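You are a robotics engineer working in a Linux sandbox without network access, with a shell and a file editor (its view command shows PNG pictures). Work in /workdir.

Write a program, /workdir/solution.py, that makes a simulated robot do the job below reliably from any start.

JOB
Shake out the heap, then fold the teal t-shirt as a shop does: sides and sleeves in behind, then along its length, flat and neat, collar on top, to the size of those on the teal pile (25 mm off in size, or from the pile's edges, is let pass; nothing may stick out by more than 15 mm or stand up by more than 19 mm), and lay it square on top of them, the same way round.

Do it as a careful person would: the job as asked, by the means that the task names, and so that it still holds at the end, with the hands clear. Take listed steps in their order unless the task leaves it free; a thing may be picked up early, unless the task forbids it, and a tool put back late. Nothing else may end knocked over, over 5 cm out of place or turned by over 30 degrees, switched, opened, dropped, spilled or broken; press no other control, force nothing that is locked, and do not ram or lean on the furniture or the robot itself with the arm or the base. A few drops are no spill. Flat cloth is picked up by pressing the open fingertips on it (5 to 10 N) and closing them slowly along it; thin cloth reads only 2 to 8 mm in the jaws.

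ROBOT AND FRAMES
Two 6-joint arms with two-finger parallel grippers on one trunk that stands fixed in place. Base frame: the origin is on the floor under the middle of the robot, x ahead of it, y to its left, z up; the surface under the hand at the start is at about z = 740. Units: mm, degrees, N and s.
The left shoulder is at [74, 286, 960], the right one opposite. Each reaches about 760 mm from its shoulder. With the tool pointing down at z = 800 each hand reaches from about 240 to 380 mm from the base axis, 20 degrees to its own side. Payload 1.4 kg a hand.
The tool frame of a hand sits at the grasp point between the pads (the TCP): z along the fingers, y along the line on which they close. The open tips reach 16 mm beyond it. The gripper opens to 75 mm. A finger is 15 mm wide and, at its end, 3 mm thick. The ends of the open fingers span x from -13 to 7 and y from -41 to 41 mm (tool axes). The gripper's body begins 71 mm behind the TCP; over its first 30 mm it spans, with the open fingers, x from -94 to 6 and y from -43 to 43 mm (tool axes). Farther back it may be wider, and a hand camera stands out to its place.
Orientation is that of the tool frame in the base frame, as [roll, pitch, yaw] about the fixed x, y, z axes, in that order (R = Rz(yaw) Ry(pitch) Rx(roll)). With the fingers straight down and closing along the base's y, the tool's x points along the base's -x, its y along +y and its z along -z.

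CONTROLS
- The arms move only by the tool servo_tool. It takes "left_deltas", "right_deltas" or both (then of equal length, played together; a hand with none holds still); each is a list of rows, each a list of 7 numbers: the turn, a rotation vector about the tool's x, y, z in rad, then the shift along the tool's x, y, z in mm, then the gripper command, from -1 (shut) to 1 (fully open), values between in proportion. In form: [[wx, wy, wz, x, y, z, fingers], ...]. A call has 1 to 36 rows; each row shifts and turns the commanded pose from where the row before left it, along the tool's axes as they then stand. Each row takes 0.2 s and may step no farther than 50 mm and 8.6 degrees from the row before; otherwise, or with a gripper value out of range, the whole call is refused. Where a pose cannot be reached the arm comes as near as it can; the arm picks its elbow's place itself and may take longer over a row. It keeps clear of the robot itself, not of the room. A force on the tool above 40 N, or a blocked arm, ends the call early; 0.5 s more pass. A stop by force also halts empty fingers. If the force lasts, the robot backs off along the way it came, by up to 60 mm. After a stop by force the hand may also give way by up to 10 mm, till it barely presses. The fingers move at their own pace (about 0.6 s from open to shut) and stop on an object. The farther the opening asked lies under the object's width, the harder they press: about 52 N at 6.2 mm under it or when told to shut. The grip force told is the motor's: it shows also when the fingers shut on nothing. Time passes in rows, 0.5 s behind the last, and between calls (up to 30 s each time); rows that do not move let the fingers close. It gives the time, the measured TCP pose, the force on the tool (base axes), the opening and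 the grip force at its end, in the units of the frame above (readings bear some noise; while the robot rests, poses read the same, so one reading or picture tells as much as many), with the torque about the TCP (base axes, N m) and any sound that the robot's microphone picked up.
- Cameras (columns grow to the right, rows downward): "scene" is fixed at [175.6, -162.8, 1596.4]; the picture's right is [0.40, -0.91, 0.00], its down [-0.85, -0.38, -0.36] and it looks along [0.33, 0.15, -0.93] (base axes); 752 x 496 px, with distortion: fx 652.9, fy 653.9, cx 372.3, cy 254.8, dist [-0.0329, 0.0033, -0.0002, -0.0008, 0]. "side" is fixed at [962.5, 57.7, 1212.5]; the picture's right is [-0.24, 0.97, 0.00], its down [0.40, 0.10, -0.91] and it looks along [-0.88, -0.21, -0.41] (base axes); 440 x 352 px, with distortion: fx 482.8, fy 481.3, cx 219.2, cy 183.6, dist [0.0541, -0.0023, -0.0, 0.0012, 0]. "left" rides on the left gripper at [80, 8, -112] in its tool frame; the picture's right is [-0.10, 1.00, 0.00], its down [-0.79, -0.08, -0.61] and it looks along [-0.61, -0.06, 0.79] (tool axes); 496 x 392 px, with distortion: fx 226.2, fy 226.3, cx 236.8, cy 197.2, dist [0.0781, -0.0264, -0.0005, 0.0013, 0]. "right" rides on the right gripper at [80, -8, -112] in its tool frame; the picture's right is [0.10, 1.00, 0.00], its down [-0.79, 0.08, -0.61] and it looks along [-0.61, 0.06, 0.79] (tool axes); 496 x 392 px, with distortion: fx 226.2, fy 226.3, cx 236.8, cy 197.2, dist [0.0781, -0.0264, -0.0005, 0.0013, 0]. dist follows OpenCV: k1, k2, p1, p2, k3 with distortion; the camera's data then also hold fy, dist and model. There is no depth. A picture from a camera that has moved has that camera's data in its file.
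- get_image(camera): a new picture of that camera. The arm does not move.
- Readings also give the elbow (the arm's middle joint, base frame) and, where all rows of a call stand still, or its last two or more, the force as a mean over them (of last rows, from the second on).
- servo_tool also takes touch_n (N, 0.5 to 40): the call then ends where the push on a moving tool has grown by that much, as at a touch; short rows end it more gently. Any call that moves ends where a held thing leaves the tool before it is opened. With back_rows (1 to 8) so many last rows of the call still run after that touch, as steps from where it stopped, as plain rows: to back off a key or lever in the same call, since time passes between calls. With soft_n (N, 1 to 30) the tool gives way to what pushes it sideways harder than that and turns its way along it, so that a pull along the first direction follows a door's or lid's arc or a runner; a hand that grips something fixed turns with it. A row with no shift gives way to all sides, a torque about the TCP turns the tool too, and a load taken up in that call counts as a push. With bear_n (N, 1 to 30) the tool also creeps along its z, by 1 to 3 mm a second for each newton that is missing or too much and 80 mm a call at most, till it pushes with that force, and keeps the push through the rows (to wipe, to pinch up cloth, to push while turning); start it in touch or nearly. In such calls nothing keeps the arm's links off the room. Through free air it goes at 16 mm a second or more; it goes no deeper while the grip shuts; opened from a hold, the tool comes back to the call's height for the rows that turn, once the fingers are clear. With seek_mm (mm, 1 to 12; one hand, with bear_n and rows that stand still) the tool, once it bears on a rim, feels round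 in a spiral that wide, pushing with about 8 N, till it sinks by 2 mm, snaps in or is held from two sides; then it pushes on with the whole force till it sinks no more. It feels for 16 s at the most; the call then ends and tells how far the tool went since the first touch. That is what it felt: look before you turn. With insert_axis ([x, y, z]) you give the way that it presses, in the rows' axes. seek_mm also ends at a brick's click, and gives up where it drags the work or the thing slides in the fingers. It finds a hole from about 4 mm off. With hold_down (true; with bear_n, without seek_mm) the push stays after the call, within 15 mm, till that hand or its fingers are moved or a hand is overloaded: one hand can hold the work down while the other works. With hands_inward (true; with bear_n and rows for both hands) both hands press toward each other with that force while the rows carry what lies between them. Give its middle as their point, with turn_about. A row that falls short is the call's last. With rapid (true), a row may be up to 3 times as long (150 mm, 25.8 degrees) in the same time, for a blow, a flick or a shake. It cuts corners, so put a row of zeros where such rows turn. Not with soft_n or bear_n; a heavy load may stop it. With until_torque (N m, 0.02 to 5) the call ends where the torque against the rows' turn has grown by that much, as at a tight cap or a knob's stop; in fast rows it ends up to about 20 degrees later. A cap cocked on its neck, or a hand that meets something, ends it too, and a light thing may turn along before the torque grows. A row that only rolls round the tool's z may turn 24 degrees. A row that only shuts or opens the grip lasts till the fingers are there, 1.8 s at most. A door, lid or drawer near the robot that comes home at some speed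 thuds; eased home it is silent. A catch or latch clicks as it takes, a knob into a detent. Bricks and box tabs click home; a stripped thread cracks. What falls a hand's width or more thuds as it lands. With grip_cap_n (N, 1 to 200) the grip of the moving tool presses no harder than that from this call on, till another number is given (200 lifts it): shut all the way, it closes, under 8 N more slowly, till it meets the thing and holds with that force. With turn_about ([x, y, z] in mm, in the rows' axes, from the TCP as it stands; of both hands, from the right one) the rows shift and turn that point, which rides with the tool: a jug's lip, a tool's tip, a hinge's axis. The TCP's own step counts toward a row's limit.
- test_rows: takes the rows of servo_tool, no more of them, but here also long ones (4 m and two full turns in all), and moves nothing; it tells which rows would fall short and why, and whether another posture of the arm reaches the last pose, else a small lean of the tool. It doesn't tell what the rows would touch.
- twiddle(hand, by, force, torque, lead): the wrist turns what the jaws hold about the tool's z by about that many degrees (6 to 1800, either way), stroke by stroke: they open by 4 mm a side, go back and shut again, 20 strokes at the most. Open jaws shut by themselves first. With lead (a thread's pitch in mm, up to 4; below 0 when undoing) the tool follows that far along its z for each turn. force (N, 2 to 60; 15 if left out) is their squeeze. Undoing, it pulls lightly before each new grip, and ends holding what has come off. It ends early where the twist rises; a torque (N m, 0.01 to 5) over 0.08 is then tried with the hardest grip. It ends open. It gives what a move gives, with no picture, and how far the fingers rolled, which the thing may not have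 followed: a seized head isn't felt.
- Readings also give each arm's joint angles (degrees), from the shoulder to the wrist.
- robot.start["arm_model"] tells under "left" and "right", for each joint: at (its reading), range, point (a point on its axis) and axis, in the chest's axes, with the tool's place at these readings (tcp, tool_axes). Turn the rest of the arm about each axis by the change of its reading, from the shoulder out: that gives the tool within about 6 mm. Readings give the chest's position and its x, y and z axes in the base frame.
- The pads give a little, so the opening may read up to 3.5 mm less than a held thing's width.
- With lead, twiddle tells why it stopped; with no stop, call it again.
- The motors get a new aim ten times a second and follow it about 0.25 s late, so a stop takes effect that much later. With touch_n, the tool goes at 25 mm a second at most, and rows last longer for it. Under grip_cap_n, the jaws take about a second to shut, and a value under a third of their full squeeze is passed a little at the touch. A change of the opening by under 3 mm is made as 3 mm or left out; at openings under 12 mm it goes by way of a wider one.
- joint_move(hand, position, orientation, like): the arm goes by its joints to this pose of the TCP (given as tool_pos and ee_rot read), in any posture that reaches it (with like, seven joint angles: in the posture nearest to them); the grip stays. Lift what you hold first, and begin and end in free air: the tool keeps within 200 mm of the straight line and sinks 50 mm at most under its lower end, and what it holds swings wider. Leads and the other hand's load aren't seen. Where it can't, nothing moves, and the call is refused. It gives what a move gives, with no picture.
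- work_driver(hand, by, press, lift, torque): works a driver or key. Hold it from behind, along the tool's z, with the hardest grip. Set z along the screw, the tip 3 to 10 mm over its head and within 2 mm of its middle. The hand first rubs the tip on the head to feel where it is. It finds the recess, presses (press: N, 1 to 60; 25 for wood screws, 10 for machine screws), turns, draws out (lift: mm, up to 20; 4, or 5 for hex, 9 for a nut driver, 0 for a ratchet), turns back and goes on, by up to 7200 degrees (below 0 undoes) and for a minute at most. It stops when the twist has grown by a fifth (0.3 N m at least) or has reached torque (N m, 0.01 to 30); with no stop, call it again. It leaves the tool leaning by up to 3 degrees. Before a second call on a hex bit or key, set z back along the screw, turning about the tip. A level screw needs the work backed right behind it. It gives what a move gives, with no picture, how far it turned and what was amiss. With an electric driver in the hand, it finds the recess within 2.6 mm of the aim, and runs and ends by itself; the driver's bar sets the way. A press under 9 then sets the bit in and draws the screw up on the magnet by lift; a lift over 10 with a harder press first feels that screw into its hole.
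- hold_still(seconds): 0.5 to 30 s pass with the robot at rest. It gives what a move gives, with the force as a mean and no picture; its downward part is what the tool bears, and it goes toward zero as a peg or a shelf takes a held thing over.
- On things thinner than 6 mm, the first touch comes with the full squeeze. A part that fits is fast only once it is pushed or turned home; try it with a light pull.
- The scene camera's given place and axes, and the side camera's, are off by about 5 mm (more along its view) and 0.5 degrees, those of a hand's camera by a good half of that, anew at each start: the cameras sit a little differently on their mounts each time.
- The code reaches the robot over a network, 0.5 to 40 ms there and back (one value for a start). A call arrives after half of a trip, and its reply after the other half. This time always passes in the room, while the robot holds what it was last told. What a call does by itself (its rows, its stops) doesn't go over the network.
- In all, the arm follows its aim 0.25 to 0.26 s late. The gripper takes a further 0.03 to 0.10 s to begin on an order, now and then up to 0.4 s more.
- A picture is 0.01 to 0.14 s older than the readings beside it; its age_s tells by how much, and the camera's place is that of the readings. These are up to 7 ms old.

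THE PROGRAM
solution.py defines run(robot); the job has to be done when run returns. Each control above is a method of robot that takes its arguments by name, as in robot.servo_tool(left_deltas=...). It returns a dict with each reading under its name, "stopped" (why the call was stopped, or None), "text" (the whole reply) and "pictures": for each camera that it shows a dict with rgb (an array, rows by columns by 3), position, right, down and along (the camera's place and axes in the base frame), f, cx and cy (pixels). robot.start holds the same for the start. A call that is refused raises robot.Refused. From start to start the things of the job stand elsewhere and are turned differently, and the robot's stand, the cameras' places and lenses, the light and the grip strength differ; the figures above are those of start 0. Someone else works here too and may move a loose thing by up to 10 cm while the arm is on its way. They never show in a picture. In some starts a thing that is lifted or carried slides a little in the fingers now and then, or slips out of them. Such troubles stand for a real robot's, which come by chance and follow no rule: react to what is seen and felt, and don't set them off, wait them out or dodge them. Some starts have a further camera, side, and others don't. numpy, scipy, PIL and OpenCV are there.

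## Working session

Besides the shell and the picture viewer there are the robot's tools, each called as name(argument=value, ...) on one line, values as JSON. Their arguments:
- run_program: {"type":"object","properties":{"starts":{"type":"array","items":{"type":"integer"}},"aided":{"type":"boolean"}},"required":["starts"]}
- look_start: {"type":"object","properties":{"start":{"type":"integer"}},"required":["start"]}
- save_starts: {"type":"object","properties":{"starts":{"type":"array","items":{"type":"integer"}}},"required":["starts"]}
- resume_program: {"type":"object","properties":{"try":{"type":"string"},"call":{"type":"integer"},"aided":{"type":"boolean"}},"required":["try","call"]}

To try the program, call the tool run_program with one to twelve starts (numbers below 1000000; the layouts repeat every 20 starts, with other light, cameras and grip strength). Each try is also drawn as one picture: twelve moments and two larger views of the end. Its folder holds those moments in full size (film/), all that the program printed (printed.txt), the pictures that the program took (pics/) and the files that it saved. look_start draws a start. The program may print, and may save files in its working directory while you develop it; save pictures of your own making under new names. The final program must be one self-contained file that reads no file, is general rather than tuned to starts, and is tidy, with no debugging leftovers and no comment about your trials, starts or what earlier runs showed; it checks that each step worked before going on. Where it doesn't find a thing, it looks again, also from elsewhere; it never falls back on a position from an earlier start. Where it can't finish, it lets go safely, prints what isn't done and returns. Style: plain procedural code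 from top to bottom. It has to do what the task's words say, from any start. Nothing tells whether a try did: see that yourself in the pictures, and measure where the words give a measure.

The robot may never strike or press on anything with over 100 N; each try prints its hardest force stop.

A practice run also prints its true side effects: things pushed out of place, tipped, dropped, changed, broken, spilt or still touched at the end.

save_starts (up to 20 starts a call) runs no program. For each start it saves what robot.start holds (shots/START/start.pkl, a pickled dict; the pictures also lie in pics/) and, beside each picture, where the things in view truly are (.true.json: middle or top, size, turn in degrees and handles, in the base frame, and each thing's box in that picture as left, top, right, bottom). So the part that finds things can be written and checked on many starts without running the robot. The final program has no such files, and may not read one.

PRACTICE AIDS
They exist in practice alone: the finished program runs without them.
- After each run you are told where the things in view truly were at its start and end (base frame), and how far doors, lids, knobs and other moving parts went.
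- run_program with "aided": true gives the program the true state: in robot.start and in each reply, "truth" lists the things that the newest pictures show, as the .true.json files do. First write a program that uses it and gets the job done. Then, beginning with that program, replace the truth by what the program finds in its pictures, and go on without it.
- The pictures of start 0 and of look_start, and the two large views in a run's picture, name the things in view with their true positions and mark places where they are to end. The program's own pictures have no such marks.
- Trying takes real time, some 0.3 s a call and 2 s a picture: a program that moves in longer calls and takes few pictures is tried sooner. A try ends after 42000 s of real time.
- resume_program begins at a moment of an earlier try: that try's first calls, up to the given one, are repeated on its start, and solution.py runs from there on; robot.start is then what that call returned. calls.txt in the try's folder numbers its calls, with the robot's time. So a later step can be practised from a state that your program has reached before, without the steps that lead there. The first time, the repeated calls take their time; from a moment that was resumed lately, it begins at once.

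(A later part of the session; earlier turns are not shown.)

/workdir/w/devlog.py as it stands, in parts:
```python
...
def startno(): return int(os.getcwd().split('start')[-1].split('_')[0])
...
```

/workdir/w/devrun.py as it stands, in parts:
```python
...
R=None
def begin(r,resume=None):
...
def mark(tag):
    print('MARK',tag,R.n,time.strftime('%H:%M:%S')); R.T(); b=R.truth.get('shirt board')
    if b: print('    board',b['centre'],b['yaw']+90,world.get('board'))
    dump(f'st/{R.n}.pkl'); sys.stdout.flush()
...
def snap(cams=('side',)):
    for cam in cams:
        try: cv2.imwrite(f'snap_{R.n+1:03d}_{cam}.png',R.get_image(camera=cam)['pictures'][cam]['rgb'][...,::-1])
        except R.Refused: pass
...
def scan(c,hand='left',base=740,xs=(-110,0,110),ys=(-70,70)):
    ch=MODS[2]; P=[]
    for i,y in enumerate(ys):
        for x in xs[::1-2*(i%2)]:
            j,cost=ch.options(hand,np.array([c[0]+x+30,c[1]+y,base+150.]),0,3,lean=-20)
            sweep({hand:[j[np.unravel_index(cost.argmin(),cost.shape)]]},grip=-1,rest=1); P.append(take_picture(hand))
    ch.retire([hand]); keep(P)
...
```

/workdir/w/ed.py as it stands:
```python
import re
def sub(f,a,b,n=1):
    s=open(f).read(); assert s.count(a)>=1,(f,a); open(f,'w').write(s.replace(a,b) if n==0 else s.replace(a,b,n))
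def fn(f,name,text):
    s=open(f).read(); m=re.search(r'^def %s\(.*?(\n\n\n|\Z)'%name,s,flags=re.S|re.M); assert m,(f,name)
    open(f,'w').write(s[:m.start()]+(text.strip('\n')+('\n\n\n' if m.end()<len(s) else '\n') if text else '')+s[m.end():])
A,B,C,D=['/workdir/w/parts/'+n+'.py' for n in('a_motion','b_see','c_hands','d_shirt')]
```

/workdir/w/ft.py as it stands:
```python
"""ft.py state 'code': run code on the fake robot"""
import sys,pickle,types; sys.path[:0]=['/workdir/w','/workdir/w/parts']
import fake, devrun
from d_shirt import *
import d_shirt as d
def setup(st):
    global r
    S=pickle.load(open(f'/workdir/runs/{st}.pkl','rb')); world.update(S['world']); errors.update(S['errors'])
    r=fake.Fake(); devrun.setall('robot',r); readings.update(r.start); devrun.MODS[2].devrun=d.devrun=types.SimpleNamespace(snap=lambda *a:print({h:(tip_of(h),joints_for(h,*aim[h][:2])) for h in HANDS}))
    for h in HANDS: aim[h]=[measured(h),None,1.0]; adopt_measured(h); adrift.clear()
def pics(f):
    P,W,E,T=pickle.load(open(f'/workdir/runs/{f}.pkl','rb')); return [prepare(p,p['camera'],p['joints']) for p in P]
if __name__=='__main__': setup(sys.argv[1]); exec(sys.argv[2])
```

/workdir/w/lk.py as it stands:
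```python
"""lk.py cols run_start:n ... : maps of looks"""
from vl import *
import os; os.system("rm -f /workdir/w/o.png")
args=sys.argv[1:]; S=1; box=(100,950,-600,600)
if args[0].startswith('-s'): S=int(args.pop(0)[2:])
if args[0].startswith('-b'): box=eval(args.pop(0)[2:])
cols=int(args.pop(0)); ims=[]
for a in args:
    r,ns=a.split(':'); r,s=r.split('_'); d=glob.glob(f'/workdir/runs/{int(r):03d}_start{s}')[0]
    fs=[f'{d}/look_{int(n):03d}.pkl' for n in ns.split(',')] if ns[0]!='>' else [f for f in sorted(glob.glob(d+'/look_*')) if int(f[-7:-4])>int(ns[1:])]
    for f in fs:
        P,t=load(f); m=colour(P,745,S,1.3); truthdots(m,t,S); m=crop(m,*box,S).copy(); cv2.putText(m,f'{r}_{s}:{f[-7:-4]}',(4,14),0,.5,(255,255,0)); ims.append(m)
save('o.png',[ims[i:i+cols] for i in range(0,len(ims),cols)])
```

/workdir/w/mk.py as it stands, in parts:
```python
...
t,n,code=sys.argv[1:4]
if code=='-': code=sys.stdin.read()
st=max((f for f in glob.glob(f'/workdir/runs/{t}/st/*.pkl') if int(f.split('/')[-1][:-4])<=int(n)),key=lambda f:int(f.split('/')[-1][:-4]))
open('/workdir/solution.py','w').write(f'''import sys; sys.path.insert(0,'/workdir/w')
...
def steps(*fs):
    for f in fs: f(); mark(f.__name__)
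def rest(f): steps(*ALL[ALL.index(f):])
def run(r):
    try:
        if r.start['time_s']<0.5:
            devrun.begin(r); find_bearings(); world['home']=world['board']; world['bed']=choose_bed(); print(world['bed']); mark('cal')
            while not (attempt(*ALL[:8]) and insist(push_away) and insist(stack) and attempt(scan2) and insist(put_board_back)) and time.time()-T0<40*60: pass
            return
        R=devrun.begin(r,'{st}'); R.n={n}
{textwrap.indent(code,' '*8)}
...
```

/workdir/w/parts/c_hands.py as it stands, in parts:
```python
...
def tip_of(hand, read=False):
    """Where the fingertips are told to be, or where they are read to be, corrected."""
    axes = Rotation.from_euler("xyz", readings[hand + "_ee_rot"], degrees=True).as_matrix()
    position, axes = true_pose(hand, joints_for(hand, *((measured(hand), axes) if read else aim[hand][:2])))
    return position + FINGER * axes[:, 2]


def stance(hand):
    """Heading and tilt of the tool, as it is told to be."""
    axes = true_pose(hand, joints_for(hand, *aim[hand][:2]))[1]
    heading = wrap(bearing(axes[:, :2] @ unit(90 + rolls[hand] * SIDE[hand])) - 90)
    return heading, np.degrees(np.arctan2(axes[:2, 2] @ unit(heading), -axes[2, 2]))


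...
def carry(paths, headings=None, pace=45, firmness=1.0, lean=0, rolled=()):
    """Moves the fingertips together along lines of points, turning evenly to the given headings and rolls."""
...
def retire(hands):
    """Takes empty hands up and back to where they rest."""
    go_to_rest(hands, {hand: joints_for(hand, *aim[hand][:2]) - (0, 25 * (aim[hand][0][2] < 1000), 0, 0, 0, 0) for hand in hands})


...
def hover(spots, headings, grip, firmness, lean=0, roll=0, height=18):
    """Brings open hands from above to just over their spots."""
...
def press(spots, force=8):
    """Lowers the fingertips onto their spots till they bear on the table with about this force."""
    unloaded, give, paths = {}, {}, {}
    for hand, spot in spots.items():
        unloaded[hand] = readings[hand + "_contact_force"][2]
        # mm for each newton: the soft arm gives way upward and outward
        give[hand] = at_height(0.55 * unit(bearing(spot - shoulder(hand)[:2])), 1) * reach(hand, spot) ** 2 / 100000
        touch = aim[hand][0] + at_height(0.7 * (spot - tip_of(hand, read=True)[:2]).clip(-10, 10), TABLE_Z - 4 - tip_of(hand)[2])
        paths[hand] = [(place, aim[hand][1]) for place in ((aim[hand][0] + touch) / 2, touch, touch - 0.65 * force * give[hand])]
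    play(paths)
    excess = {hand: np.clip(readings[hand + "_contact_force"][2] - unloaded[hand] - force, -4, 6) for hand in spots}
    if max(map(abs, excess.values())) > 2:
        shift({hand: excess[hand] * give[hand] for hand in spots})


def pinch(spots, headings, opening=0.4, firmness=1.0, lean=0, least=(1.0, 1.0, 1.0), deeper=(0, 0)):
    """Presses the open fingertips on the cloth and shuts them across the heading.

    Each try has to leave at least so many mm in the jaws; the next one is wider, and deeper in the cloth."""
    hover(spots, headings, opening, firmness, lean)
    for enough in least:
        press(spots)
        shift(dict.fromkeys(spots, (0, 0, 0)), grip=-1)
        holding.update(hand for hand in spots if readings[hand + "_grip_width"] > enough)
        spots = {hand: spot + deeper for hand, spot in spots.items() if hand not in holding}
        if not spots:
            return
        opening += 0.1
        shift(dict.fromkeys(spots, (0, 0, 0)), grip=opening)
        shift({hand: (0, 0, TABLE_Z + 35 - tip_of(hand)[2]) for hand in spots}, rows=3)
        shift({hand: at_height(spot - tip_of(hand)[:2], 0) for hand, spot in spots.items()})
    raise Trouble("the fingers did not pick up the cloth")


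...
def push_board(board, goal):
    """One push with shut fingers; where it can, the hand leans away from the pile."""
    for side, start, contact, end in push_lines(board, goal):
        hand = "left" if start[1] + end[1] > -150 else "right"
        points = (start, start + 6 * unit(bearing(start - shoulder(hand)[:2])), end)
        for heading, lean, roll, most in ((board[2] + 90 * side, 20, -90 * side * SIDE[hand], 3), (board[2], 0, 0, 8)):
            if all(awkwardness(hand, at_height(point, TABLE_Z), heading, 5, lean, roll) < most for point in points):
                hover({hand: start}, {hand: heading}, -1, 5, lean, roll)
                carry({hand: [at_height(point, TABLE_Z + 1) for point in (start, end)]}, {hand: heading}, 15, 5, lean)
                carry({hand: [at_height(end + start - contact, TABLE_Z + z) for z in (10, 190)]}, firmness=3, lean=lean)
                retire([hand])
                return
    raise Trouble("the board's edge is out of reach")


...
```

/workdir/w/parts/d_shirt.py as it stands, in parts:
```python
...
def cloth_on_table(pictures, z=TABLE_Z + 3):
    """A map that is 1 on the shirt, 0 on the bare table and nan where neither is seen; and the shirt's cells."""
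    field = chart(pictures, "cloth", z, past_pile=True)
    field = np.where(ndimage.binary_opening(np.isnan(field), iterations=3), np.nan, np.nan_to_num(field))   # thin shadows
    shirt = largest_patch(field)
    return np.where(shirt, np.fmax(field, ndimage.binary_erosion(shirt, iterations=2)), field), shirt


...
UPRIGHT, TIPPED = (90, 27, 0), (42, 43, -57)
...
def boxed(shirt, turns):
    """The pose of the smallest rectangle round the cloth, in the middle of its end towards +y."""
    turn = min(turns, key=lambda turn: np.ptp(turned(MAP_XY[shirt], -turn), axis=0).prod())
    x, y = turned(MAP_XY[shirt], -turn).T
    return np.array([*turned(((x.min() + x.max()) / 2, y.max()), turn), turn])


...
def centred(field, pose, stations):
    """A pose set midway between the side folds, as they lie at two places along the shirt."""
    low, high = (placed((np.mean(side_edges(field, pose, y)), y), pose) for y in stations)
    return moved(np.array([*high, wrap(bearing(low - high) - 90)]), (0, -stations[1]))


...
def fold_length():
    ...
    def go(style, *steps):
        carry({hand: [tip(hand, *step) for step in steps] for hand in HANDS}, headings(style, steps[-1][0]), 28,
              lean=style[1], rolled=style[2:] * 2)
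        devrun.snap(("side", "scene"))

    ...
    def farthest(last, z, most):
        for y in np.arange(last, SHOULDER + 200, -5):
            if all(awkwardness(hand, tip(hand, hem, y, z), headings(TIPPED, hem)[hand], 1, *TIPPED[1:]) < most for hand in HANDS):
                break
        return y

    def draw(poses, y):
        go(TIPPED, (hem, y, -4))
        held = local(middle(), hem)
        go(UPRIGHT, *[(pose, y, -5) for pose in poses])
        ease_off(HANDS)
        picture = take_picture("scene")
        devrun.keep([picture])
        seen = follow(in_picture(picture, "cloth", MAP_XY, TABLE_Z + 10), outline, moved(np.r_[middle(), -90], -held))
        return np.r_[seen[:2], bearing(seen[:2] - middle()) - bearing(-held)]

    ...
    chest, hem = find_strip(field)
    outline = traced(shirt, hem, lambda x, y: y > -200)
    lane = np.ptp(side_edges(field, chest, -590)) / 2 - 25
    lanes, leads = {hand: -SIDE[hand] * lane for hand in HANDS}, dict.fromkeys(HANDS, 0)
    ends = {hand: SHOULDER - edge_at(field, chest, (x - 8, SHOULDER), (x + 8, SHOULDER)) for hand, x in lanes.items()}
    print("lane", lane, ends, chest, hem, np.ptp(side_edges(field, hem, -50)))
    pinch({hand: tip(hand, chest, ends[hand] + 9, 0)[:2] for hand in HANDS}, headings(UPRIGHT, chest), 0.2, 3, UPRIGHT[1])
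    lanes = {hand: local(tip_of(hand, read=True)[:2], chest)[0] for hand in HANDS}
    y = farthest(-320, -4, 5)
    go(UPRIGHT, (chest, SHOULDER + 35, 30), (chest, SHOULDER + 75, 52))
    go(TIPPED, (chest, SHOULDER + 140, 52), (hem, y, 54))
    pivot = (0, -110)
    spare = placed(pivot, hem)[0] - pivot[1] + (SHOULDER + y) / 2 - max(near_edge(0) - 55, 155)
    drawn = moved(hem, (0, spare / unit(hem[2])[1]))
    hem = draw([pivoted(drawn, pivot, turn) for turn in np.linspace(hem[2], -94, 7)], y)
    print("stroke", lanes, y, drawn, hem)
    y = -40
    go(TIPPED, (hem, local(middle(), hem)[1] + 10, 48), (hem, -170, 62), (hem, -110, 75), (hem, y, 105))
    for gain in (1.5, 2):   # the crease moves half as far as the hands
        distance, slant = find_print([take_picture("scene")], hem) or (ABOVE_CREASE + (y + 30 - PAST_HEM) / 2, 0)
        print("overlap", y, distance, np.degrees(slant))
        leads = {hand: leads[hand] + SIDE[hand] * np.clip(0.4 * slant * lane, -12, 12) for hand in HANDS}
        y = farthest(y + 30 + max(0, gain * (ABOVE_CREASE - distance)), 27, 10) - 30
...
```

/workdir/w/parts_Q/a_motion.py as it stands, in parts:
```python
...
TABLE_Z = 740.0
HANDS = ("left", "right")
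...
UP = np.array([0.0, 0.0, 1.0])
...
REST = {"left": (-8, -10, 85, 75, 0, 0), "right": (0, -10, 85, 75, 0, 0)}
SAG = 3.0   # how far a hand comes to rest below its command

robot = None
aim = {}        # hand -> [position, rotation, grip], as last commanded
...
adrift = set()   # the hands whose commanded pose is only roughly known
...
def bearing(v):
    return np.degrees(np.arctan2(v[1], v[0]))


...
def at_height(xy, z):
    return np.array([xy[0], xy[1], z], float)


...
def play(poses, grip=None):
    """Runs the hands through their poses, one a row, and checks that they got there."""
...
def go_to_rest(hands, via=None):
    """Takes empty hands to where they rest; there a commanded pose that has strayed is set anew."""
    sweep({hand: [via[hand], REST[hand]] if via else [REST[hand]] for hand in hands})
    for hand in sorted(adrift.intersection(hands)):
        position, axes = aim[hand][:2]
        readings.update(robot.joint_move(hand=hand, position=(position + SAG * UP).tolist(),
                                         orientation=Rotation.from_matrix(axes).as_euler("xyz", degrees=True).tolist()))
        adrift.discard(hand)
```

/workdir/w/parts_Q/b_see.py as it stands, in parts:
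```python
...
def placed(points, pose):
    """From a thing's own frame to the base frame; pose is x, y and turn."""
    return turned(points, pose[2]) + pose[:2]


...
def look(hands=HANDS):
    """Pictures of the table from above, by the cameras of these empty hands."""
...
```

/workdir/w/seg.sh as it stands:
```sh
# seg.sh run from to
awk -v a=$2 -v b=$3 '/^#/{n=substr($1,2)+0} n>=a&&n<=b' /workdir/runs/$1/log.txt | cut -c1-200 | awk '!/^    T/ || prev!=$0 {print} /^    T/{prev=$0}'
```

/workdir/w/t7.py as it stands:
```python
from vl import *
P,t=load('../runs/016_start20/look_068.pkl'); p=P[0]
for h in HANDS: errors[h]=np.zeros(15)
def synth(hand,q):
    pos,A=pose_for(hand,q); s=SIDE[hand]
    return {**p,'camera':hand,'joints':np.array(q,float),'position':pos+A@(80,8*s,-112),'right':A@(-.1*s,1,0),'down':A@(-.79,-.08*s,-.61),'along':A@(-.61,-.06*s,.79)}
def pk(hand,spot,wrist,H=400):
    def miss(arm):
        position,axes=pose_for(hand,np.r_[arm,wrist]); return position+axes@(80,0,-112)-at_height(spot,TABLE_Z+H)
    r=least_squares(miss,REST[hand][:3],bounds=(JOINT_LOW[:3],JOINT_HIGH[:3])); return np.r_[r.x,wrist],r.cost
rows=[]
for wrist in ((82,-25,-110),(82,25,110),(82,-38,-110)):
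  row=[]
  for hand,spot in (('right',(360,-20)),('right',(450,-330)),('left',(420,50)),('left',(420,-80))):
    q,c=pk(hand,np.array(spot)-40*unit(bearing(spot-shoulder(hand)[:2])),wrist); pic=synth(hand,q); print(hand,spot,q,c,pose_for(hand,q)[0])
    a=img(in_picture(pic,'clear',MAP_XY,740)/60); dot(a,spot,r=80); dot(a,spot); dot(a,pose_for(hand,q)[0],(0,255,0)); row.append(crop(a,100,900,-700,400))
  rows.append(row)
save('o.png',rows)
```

View /workdir/w/o.png

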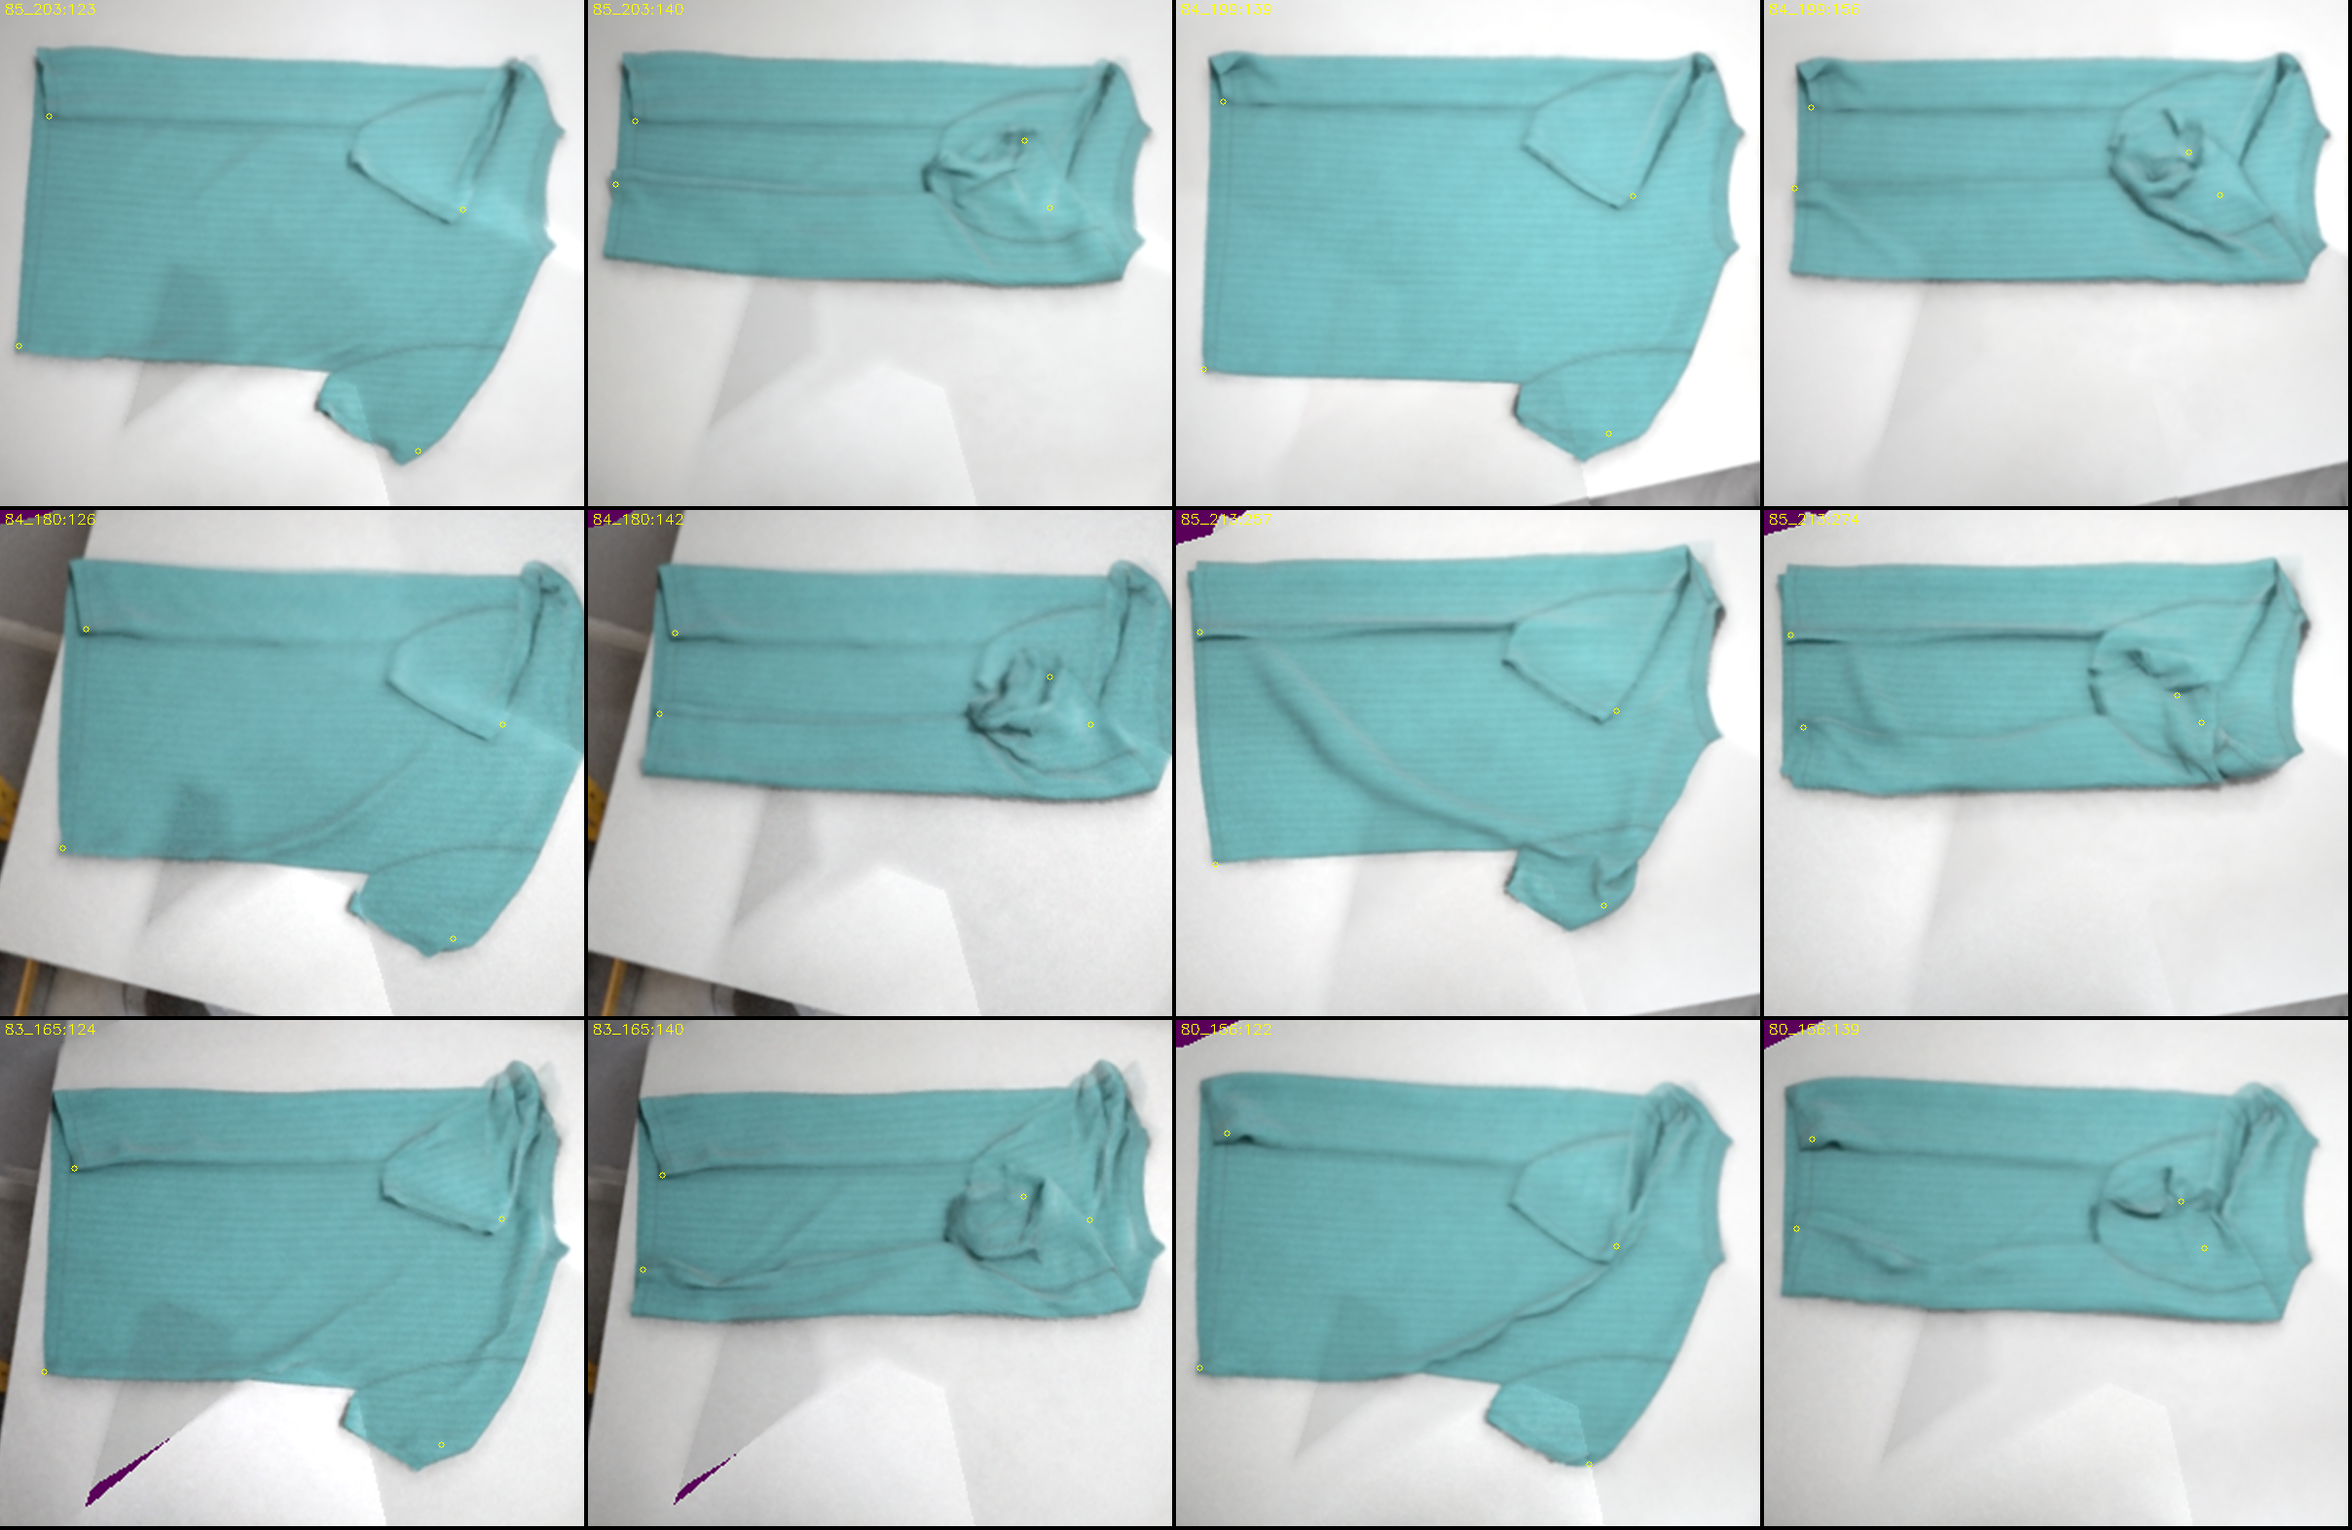

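```bash
cd /workdir; for a in "085_start203 124 133" "084_start199 140 149" "084_start180 127 135" "080_start156 123 132" "085_start213 258 267"; do echo $a; sh w/seg.sh $a | grep '^#' | cut -c1-150; done; cd w; python3 lk.py -s5 -b300,800,-380,-20 5 '85_203:123,140' '84_199:156' '84_180:142' '80_156:139'
```

```text
085_start203 124 133
#124 2r 178.8s 7R  |l 451,294,832 e0,-1,9 F1,0,0 w41.2 |r 321,-206,831 e2,2,6 F1,-0,1 w41.2
#125 2r 179.8s 2  |l 454,294,782 e3,-2,10 F-1,1,3 w41.2 |r 321,-207,780 e2,1,7 F0,0,2 w41.2
#126 8r 180.9s 3  |l 450,295,756 e7,-2,15 F0,-1,6 w41.2 |r 320,-207,758 e5,2,11 F-1,1,6 w41.2
#127 8r 181.7s 1  |l 451,295,755 e11,-2,20 F0,-1,9 w41.2 |r 321,-208,758 e7,2,14 F-1,1,8 w40.9
#128 11r 182.6s 1  |l 461,295,756 e21,-2,20 F1,-2,7 w2.2 |r 329,-206,758 e15,4,14 F-1,0,6 w2.5
#129 11r 183.6s 2  |l 464,295,770 e2,-2,9 F-2,-0,-1 w2.2 |r 330,-208,767 e1,-1,4 F-2,-1,1 w2.5
#130 49r 188.2s 18  |l 623,288,782 e-0,-0,9 F-3,1,-1 w2.2 |r 696,-224,776 e2,1,6 F-7,-2,2 w2.5
#131 16r 189.6s 1  |l 624,288,782 e1,-0,9 F-2,1,0 w41.2 |r 696,-225,777 e3,-0,7 F0,-0,1 w41.5
#132 24r 192.4s 10  |l 668,290,959 e4,1,7 F5,-1,2 w41.2 |r 718,-227,942 e0,-2,-5 F0,1,-0 w41.5
#133 3r 194.7s 8R  |l 339,260,1118 e5,-1,6 F1,0,0 w41.2 |r 336,-300,1115 e-0,0,4 F2,0,3 w41.5
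084_start199 140 149
#140 3r 199.3s 7R  |l 429,280,828 e2,2,6 F-2,0,1 w41.2 |r 326,-204,833 e7,0,8 F-0,-0,1 w41.4
#141 2r 200.2s 2  |l 429,280,777 e1,2,7 F1,1,1 w41.2 |r 325,-202,781 e5,2,9 F-0,0,2 w41.4
#142 9r 201.4s 3  |l 429,279,755 e7,2,14 F0,0,8 w41.2 |r 322,-204,758 e8,2,12 F-0,-0,7 w41.2
#143 9r 202.1s 1  |l 429,280,755 e8,2,16 F0,-1,9 w41.1 |r 322,-204,758 e9,2,14 F-0,1,7 w41.2
#144 12r 203.0s 1  |l 441,278,755 e20,1,16 F1,-1,7 w2.4 |r 329,-202,758 e16,4,14 F-0,-0,5 w2.2
#145 12r 204.0s 2  |l 442,280,768 e0,-2,8 F-2,-0,1 w2.4 |r 326,-204,766 e0,-3,4 F-0,1,-1 w2.2
#146 53r 208.2s 18  |l 620,278,780 e-1,-1,7 F-6,2,1 w2.4 |r 702,-210,785 e-2,0,5 F-8,-3,1 w2.2
#147 25r 210.0s 1  |l 620,278,780 e-1,-1,8 F-0,-0,-2 w41.4 |r 705,-211,789 e1,-0,8 F-7,-2,0 w41.2
#148 26r 212.6s 10  |l 662,281,946 e1,2,-6 F0,0,-0 w41.4 |r 724,-211,956 e1,1,-5 F1,0,-1 w41.2
#149 3r 214.9s 8R  |l 335,264,1113 e1,2,2 F-0,-0,-3 w41.4 |r 340,-301,1116 e3,-1,4 F-0,0,-0 w41.2
084_start180 127 135
#127 4r 178.0s 7R  |l 466,237,831 e1,1,8 F0,-1,0 w41.3 |r 345,-244,833 e3,-1,9 F0,0,1 w41.4
#128 1r 179.1s 2  |l 466,236,779 e3,-0,8 F-1,-0,0 w41.3 |r 346,-241,781 e4,1,9 F0,-1,-0 w41.4
#129 9r 180.2s 3  |l 466,236,757 e9,0,16 F2,-2,6 w41.2 |r 343,-243,758 e6,1,12 F-1,0,6 w41.4
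#130 14r 181.3s 1  |l 474,236,757 e17,-0,16 F1,0,4 w2.4 |r 348,-242,758 e11,2,13 F-1,0,4 w2.2
#131 12r 182.3s 2  |l 477,239,766 e1,1,5 F-3,0,1 w2.2 |r 348,-244,766 e0,-0,4 F-1,0,0 w2.2
#132 53r 186.7s 18  |l 603,232,781 e1,-1,8 F-7,2,2 w2.2 |r 676,-254,779 e-3,1,8 F-6,-1,0 w2.2
#133 19r 188.2s 1  |l 604,232,780 e2,-1,8 F1,-0,-0 w41.3 |r 676,-254,780 e-3,0,10 F-3,-0,-0 w41.3
#134 21r 190.8s 10  |l 644,234,954 e1,1,2 F-1,1,-0 w41.3 |r 701,-254,939 e-0,-1,-8 F-1,-1,0 w41.3
#135 3r 193.0s 8R  |l 338,263,1114 e4,2,3 F2,-1,3 w41.3 |r 334,-300,1116 e-2,-0,4 F1,0,1 w41.3
080_start156 123 132
#123 2r 176.1s 8R  |l 452,283,833 e4,-1,6 F1,1,1 w41.6 |r 342,-192,835 e3,1,6 F-0,-1,1 w41.6
#124 2r 177.0s 2  |l 451,283,782 e4,-1,6 F-0,0,1 w41.6 |r 341,-191,783 e2,2,6 F1,-0,2 w41.6
#125 9r 178.1s 3  |l 451,285,758 e10,-1,13 F1,-0,6 w41.4 |r 339,-192,760 e4,3,9 F1,1,7 w41.4
#126 8r 178.8s 1  |l 451,285,758 e12,-0,16 F1,-2,9 w41.4 |r 340,-194,760 e6,2,11 F-1,1,9 w41.4
#127 14r 180.0s 1  |l 461,285,759 e23,-0,18 F2,-0,6 w2.3 |r 349,-190,761 e15,6,12 F0,-0,7 w2.9
#128 11r 180.9s 2  |l 463,287,769 e1,-1,3 F-2,-0,0 w2.3 |r 351,-192,771 e1,1,4 F-1,-1,2 w2.9
#129 44r 185.3s 18  |l 612,278,785 e1,-2,7 F-5,1,1 w2.3 |r 658,-214,789 e-2,-1,6 F-7,-2,1 w2.9
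#130 11r 186.3s 1  |l 614,278,785 e2,-1,7 F-4,0,0 w41.4 |r 660,-214,790 e-1,-1,7 F-4,-1,0 w40.7
#131 21r 188.8s 10  |l 654,279,957 e2,-2,-4 F4,-1,1 w41.4 |r 678,-213,958 e-1,-2,-8 F2,0,-0 w40.9
#132 6r 191.1s 8R  |l 335,262,1115 e1,1,4 F2,-1,1 w41.4 |r 337,-300,1115 e-0,-0,4 F1,1,1 w40.9
085_start213 258 267
#258 2r 371.1s 7R  |l 457,261,836 e1,-3,12 F0,1,1 w41.0 |r 374,-192,834 e2,2,11 F-1,-0,0 w41.4
#259 1r 372.0s 2  |l 459,262,784 e3,-2,12 F-0,-1,-0 w41.0 |r 376,-193,781 e3,1,10 F1,0,1 w41.4
#260 8r 373.2s 3  |l 456,264,758 e7,-2,16 F1,-0,5 w41.0 |r 374,-195,757 e7,1,14 F-0,1,7 w41.0
#261 8r 373.9s 1  |l 457,264,757 e10,-2,19 F0,-1,8 w41.0 |r 374,-196,756 e9,1,16 F0,1,9 w41.0
#262 12r 374.8s 1  |l 467,264,758 e20,-2,20 F-1,-1,6 w2.2 |r 386,-193,757 e20,4,17 F1,2,7 w3.6
#263 12r 375.8s 2  |l 468,275,770 e1,-1,8 F-3,0,1 w2.2 |r 364,-186,762 e1,-5,1 F1,-0,-1 w3.6
#264 49r 380.2s 18  |l 602,273,781 e-2,1,8 F-6,1,1 w2.2 |r 670,-186,782 e0,1,7 F4,1,1 w3.6
#265 17r 381.5s 1  |l 604,272,782 e1,1,9 F-4,-0,0 w41.0 |r 669,-187,779 e-1,1,4 F2,1,-0 w41.4
#266 19r 384.1s 10  |l 643,273,949 e-2,1,-3 F-2,1,0 w41.0 |r 690,-190,950 e-0,-2,-3 F6,2,1 w41.4
#267 2r 386.3s 8R  |l 340,263,1122 e5,1,11 F1,-0,2 w41.0 |r 339,-301,1116 e2,-1,5 F1,1,2 w41.4
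```

View /workdir/w/o.png

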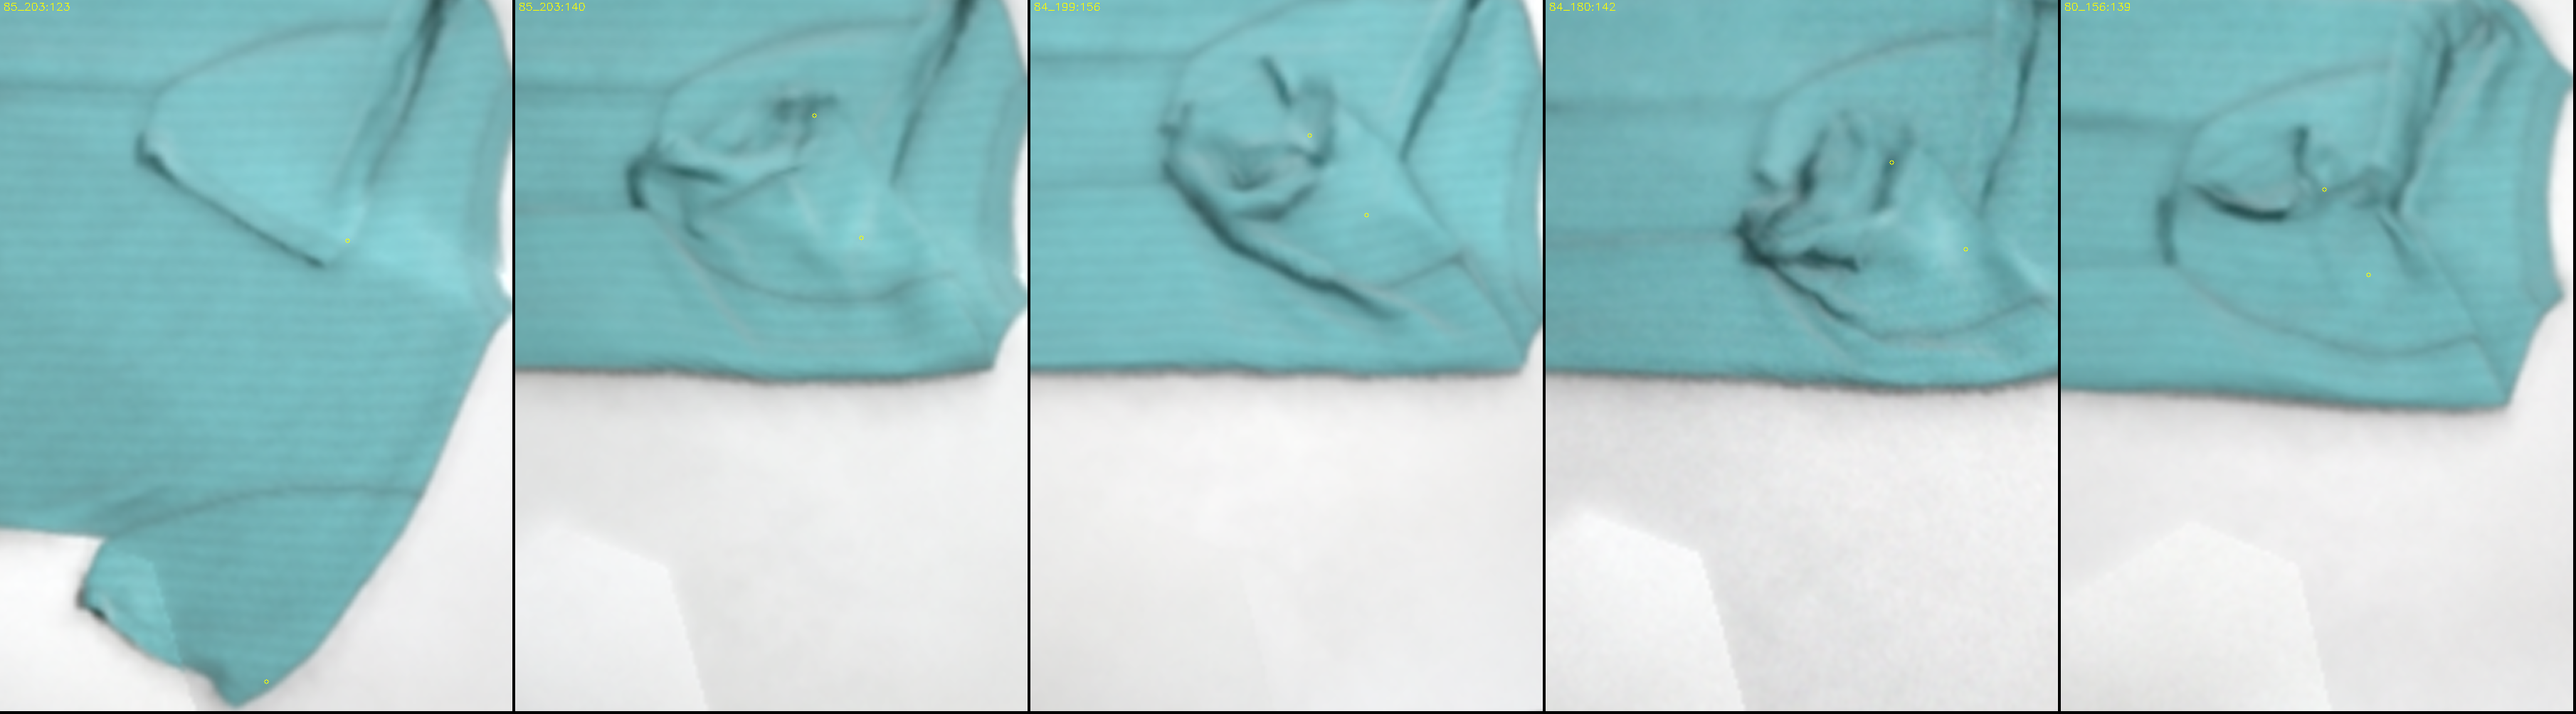

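```bash
cd /workdir/w; python3 - <<'E'
from ed import *
sub(A,'SAG = 3.0   # how far a hand comes to rest below its command\n','')
sub(A,'(position + SAG * UP).tolist()','position.tolist()')
sub(D,'''        try:
            step()
''','''        try:
            adrift.update(HANDS)   # many small steps add up to a few mm
            step()
''')
sub(C,'''for place in ((aim[hand][0] + touch) / 2, touch, touch - 0.65 * force * give[hand])]
    play(paths)
''','''for place in ((aim[hand][0] + touch) / 2, touch,
                                                           *(touch - np.outer((0.3, 0.65), force * give[hand])))]
    play(paths)
''')
sub(C,'''        press(spots)
''','''        try:
            press(spots)
        except Trouble:   # a hard first touch has stopped the hands
            press(spots)
''')
sub(C,'''                carry({hand: [at_height(point, TABLE_Z + 1) for point in (start, end)]}, {hand: heading}, 15, 5, lean)
''','''                carry({hand: [at_height(start, TABLE_Z - 5)]}, {hand: heading}, 8, 5, lean)
                z = TABLE_Z - 5 - np.clip(tip_of(hand, read=True)[2] - TABLE_Z - 3, 0, 6)   # or it would ride over the edge
                carry({hand: [at_height(point, z) for point in ((start + contact) / 2, end)]}, {hand: heading}, 15, 5, lean)
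''')
sub(D,'''        go(TIPPED, (hem, y, -4))
''','''        go(TIPPED, (hem, y, -10))
''')
sub(D,'(pose, y, -5) for pose in poses','(pose, y, -9) for pose in poses')
sub(D,'y = farthest(-320, -4, 5)','y = farthest(-320, -10, 5)')
sub(D,'pivot = (0, -110)','pivot = (-40, -100)')
sub(D,'np.linspace(hem[2], -94, 7)','np.linspace(hem[2], -92, 7)')
s=open('mk.py').read()
s=s.replace('''st=max((f for f in glob.glob(f'/workdir/runs/{t}/st/*.pkl') if int(f.split('/')[-1][:-4])<=int(n)),key=lambda f:int(f.split('/')[-1][:-4]))''',
'''st={int(t.split('start')[1]):(max((f for f in glob.glob(f'/workdir/runs/{t}/st/*.pkl') if int(f.split('/')[-1][:-4])<=int(n)),key=lambda f:int(f.split('/')[-1][:-4])),int(n)) for t,n in zip(t.split(','),n.split(','))}''')
s=s.replace("""R=devrun.begin(r,'{st}'); R.n={n}""","""NO=devrun.devlog.startno(); st,n={st}[NO]; R=devrun.begin(r,st); R.n=n""")
s=s.replace("for f in fs: f(); mark","for f in fs: adrift.update(HANDS); f(); mark")
open('mk.py','w').write(s)
E
grep -n "def scan" -A8 devrun.py; cat /tmp/t7.py; python3 ft.py 077_start130/st/116 "$(cat /tmp/t7.py)" | cut -c1-170
```

```text
52:def scan(c,hand='left',base=740,xs=(-110,0,110),ys=(-70,70)):
53-    ch=MODS[2]; P=[]
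54-    for i,y in enumerate(ys):
55-        for x in xs[::1-2*(i%2)]:
56-            j,cost=ch.options(hand,np.array([c[0]+x+30,c[1]+y,base+150.]),0,3,lean=-20)
57-            sweep({hand:[j[np.unravel_index(cost.argmin(),cost.shape)]]},grip=-1,rest=1); P.append(take_picture(hand))
58-    ch.retire([hand]); keep(P)
59-def judge():
60-    t,p=R.truth.get('teal t-shirt'),R.truth.get('pile')
import glob,re,c_hands,sc
d.devrun.keep=lambda *a:0; V=1
d.devrun.snap=lambda *a:V and print('   ',*[(tip_of(h),np.array(stance(h))) for h in HANDS])
def setw(f): W,E=pickle.load(open(f'runs/{f}.pkl','rb'))[1:3]; world.update(W); errors.update(E); holding.clear(); d.look=lambda *a:pics(f)
for run,l1,l2,sn in (('083_start165',155,174,('83_165',180)),('083_start177',157,175,('83_177',178)),('080_start156',154,172,('80_156',178))):
    A=dict(aim); S=sc.scene(*sn); aim.update(A)
    setw(f'{run}/look_{l1}'); L=[pics(f'{run}/look_{l2}')[0],S,S,S]; d.take_picture=lambda c:L.pop(0)
    fold_length()
for y in (80,120,160): print([(x,round(awkwardness('left',np.array([x,y,767.]),-42,1,43,-57),1)) for x in range(740,820,10)])Traceback (most recent call last):
  File "/workdir/w/ft.py", line 13, in <module>
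    if __name__=='__main__': setup(sys.argv[1]); exec(sys.argv[2])
                                                 ~~~~^^^^^^^^^^^^^
  File "<string>", line 7, in <module>
  File "<string>", line 4, in setw
FileNotFoundError: [Errno 2] No such file or directory: 'runs/083_start165/look_155.pkl'
```

```bash
cd /workdir; python3 w/ft.py 077_start130/st/116 "$(cat /tmp/t7.py)" | cut -c1-170 | head -40
python3 w/mk.py 085_start203,084_start199 116,132 - <<'E'
c0=d.carry
def slow(paths,*a,**k):
    if len(paths['left'])==6:
        h0={h:stance(h)[0] for h in HANDS}
        for i,j in ((0,2),(2,3),(3,4),(4,5),(5,6)):
            c0({h:p[i:j] for h,p in paths.items()},{h:h0[h]+(a[0][h]-h0[h])*j/6 for h in HANDS},*a[1:],rolled=(-15*j,-15*j)); snap(('side','scene'))
    else: c0(paths,*a,**k)
d.carry=slow
steps(fold_second_side); d.carry=c0
snap(('side','scene'))
devrun.scan((640,-170),'right',xs=(-90,0),ys=(-60,60))
field, shirt = cloth_on_table(d.look(), TABLE_Z + 5)
strip=centred(field, boxed(shirt, range(-20, 21)), (-100, -500)); print('strip',strip)
a,b=placed([(-85,-485),(95,-420)],strip); h=bearing(b-a)
hover({'right':a},{'right':h},0.5,3,height=40)
carry({'right':[at_height(a,TABLE_Z+17)]},{'right':h},15,3); print(tip_of('right',True))
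for k in (.33,.66,1):
    carry({'right':[at_height(a+(b-a)*k,TABLE_Z+20)]},{'right':h},20,3); print(tip_of('right',True)); snap(('side','scene')); R.T()
carry({'right':[at_height(b,TABLE_Z+190)]},firmness=.3); retire(['right'])
snap(('side','scene'))
devrun.scan((640,-170),'right',xs=(-90,0),ys=(-60,60)); mark('raked')
E
```

```text
end [716.9 282.6 -30.8] 0.6588235294117647
lane 123.5 {'left': -646.5, 'right': -640.5} [724.8 277.5 -32.5] [721.1 279.7 -31.2] 280.0
   CLASH? -1 link upper 7 [ 260. -216.  891.] [ 492. -323.  881.]
   CLASH? 10 link upper 0 [ 261. -216.  830.] [ 492. -323.  821.]
   CLASH? 13 link upper 0 [ 262. -216.  777.] [ 492. -323.  769.]
   CLASH? 28 link upper 0 [ 258. -208.  740.] [ 486. -323.  738.]
    (array([ 309.2, -124. ,  792. ]), array([-42.5,  21. ])) (array([ 521.1, -259.1,  792. ]), array([112.5,  18. ]))
    (array([440.3,  75.5, 794. ]), array([11.8, 39. ])) (array([655.3, -54.5, 794. ]), array([75.8, 45. ]))
    (array([440.3,  75.5, 730. ]), array([16.8, 39. ])) (array([655.3, -54.5, 730. ]), array([75.8, 45. ]))
    (array([316.9, 149. , 731. ]), array([-92.,  30.])) (array([ 308.2, -102.1,  731. ]), array([83., 30.]))
follow [632.6  14.5 -90. ] [703.4  38.2 -88.4] 0.7105263157894737
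stroke {'left': -134.58119872378734, 'right': 116.63693931851454} -320.0 [619.5 111.6 -31.2] [703.4  38.2 -86.2]
    (array([654.6, 169.9, 845. ]), array([-38.2,  39. ])) (array([671.2, -80.8, 845. ]), array([45.8, 39. ]))
overlap -40 114.5 12.682780343634699
    (array([665.5, 170.6, 860. ]), array([-38.2,  39. ])) (array([660.3, -81.5, 860. ]), array([45.8, 39. ]))
overlap -40.0 114.5 12.682780343634699
    (array([676.5, 171.3, 860. ]), array([-38.2,  39. ])) (array([649.3, -82.2, 860. ]), array([45.8, 39. ]))
overlap -40.0 {'left': 21.869999999999965, 'right': -21.869999999999965}
    (array([706.7, 169.3, 767. ]), array([-38.2,  39. ])) (array([679. , -76.3, 767. ]), array([45.8, 39. ]))
overlap (114.5, 0.22135627530364335)
end [805.1 271.4 -43.2] 0.6823529411764706
lane 120.0 {'left': -639.0, 'right': -646.0} [786.7 288.2 -41. ] [771.4 300.7 -37.7] 275.0
    (array([320.1, -50.8, 792. ]), array([-41.,  24.])) (array([ 504.5, -211.3,  792. ]), array([119.,  18.]))
    (array([473.5, 126.4, 794. ]), array([ 5.3, 39. ])) (array([667., -23., 794.]), array([74.3, 45. ]))
    (array([473.5, 126.4, 730. ]), array([10.3, 39. ])) (array([667., -23., 730.]), array([79.3, 48. ]))
    (array([316.8, 154.8, 731. ]), array([-92.,  30.])) (array([308.2, -89.5, 731. ]), array([83., 30.]))
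follow [632.5  25.5 -90. ] [694.   37.2 -90.5] 0.958904109589041
stroke {'left': -129.38093587436578, 'right': 115.08231115675166} -320.0 [626.3 112.6 -37.7] [694.   37.2 -88. ]
    (array([649.6, 165.1, 845. ]), array([-40.,  39.])) (array([657.9, -79.2, 845. ]), array([44., 39.]))
overlap -40 77.5 0.0
    (array([681.8, 166.2, 860. ]), array([-40.,  39.])) (array([690.2, -78.1, 860. ]), array([44., 39.]))
overlap -7.75 93.625 0.0
    (array([692.6, 166.6, 860. ]), array([-40.,  39.])) (array([700.9, -77.7, 860. ]), array([44., 42.]))
overlap 3.0 {'left': 0.0, 'right': 0.0}
    (array([722.7, 163.6, 767. ]), array([-40.,  42.])) (array([730.7, -72.7, 767. ]), array([44., 48.]))
overlap None
end [734.8 309.4 -34. ] 0.7176470588235294
lane 119.5 {'left': -634.0, 'right': -642.0} [767.6 285.7 -37.8] [752.9 296.5 -34.8] 279.0
    (array([320. , -78.3, 792. ]), array([-42.8,  24. ])) (array([ 512.3, -227.6,  792. ]), array([117.2,  18. ]))
    (array([463.4, 108. , 794. ]), array([ 8.2, 39. ])) (array([663.2, -30.9, 794. ]), array([77.2, 42. ]))
```

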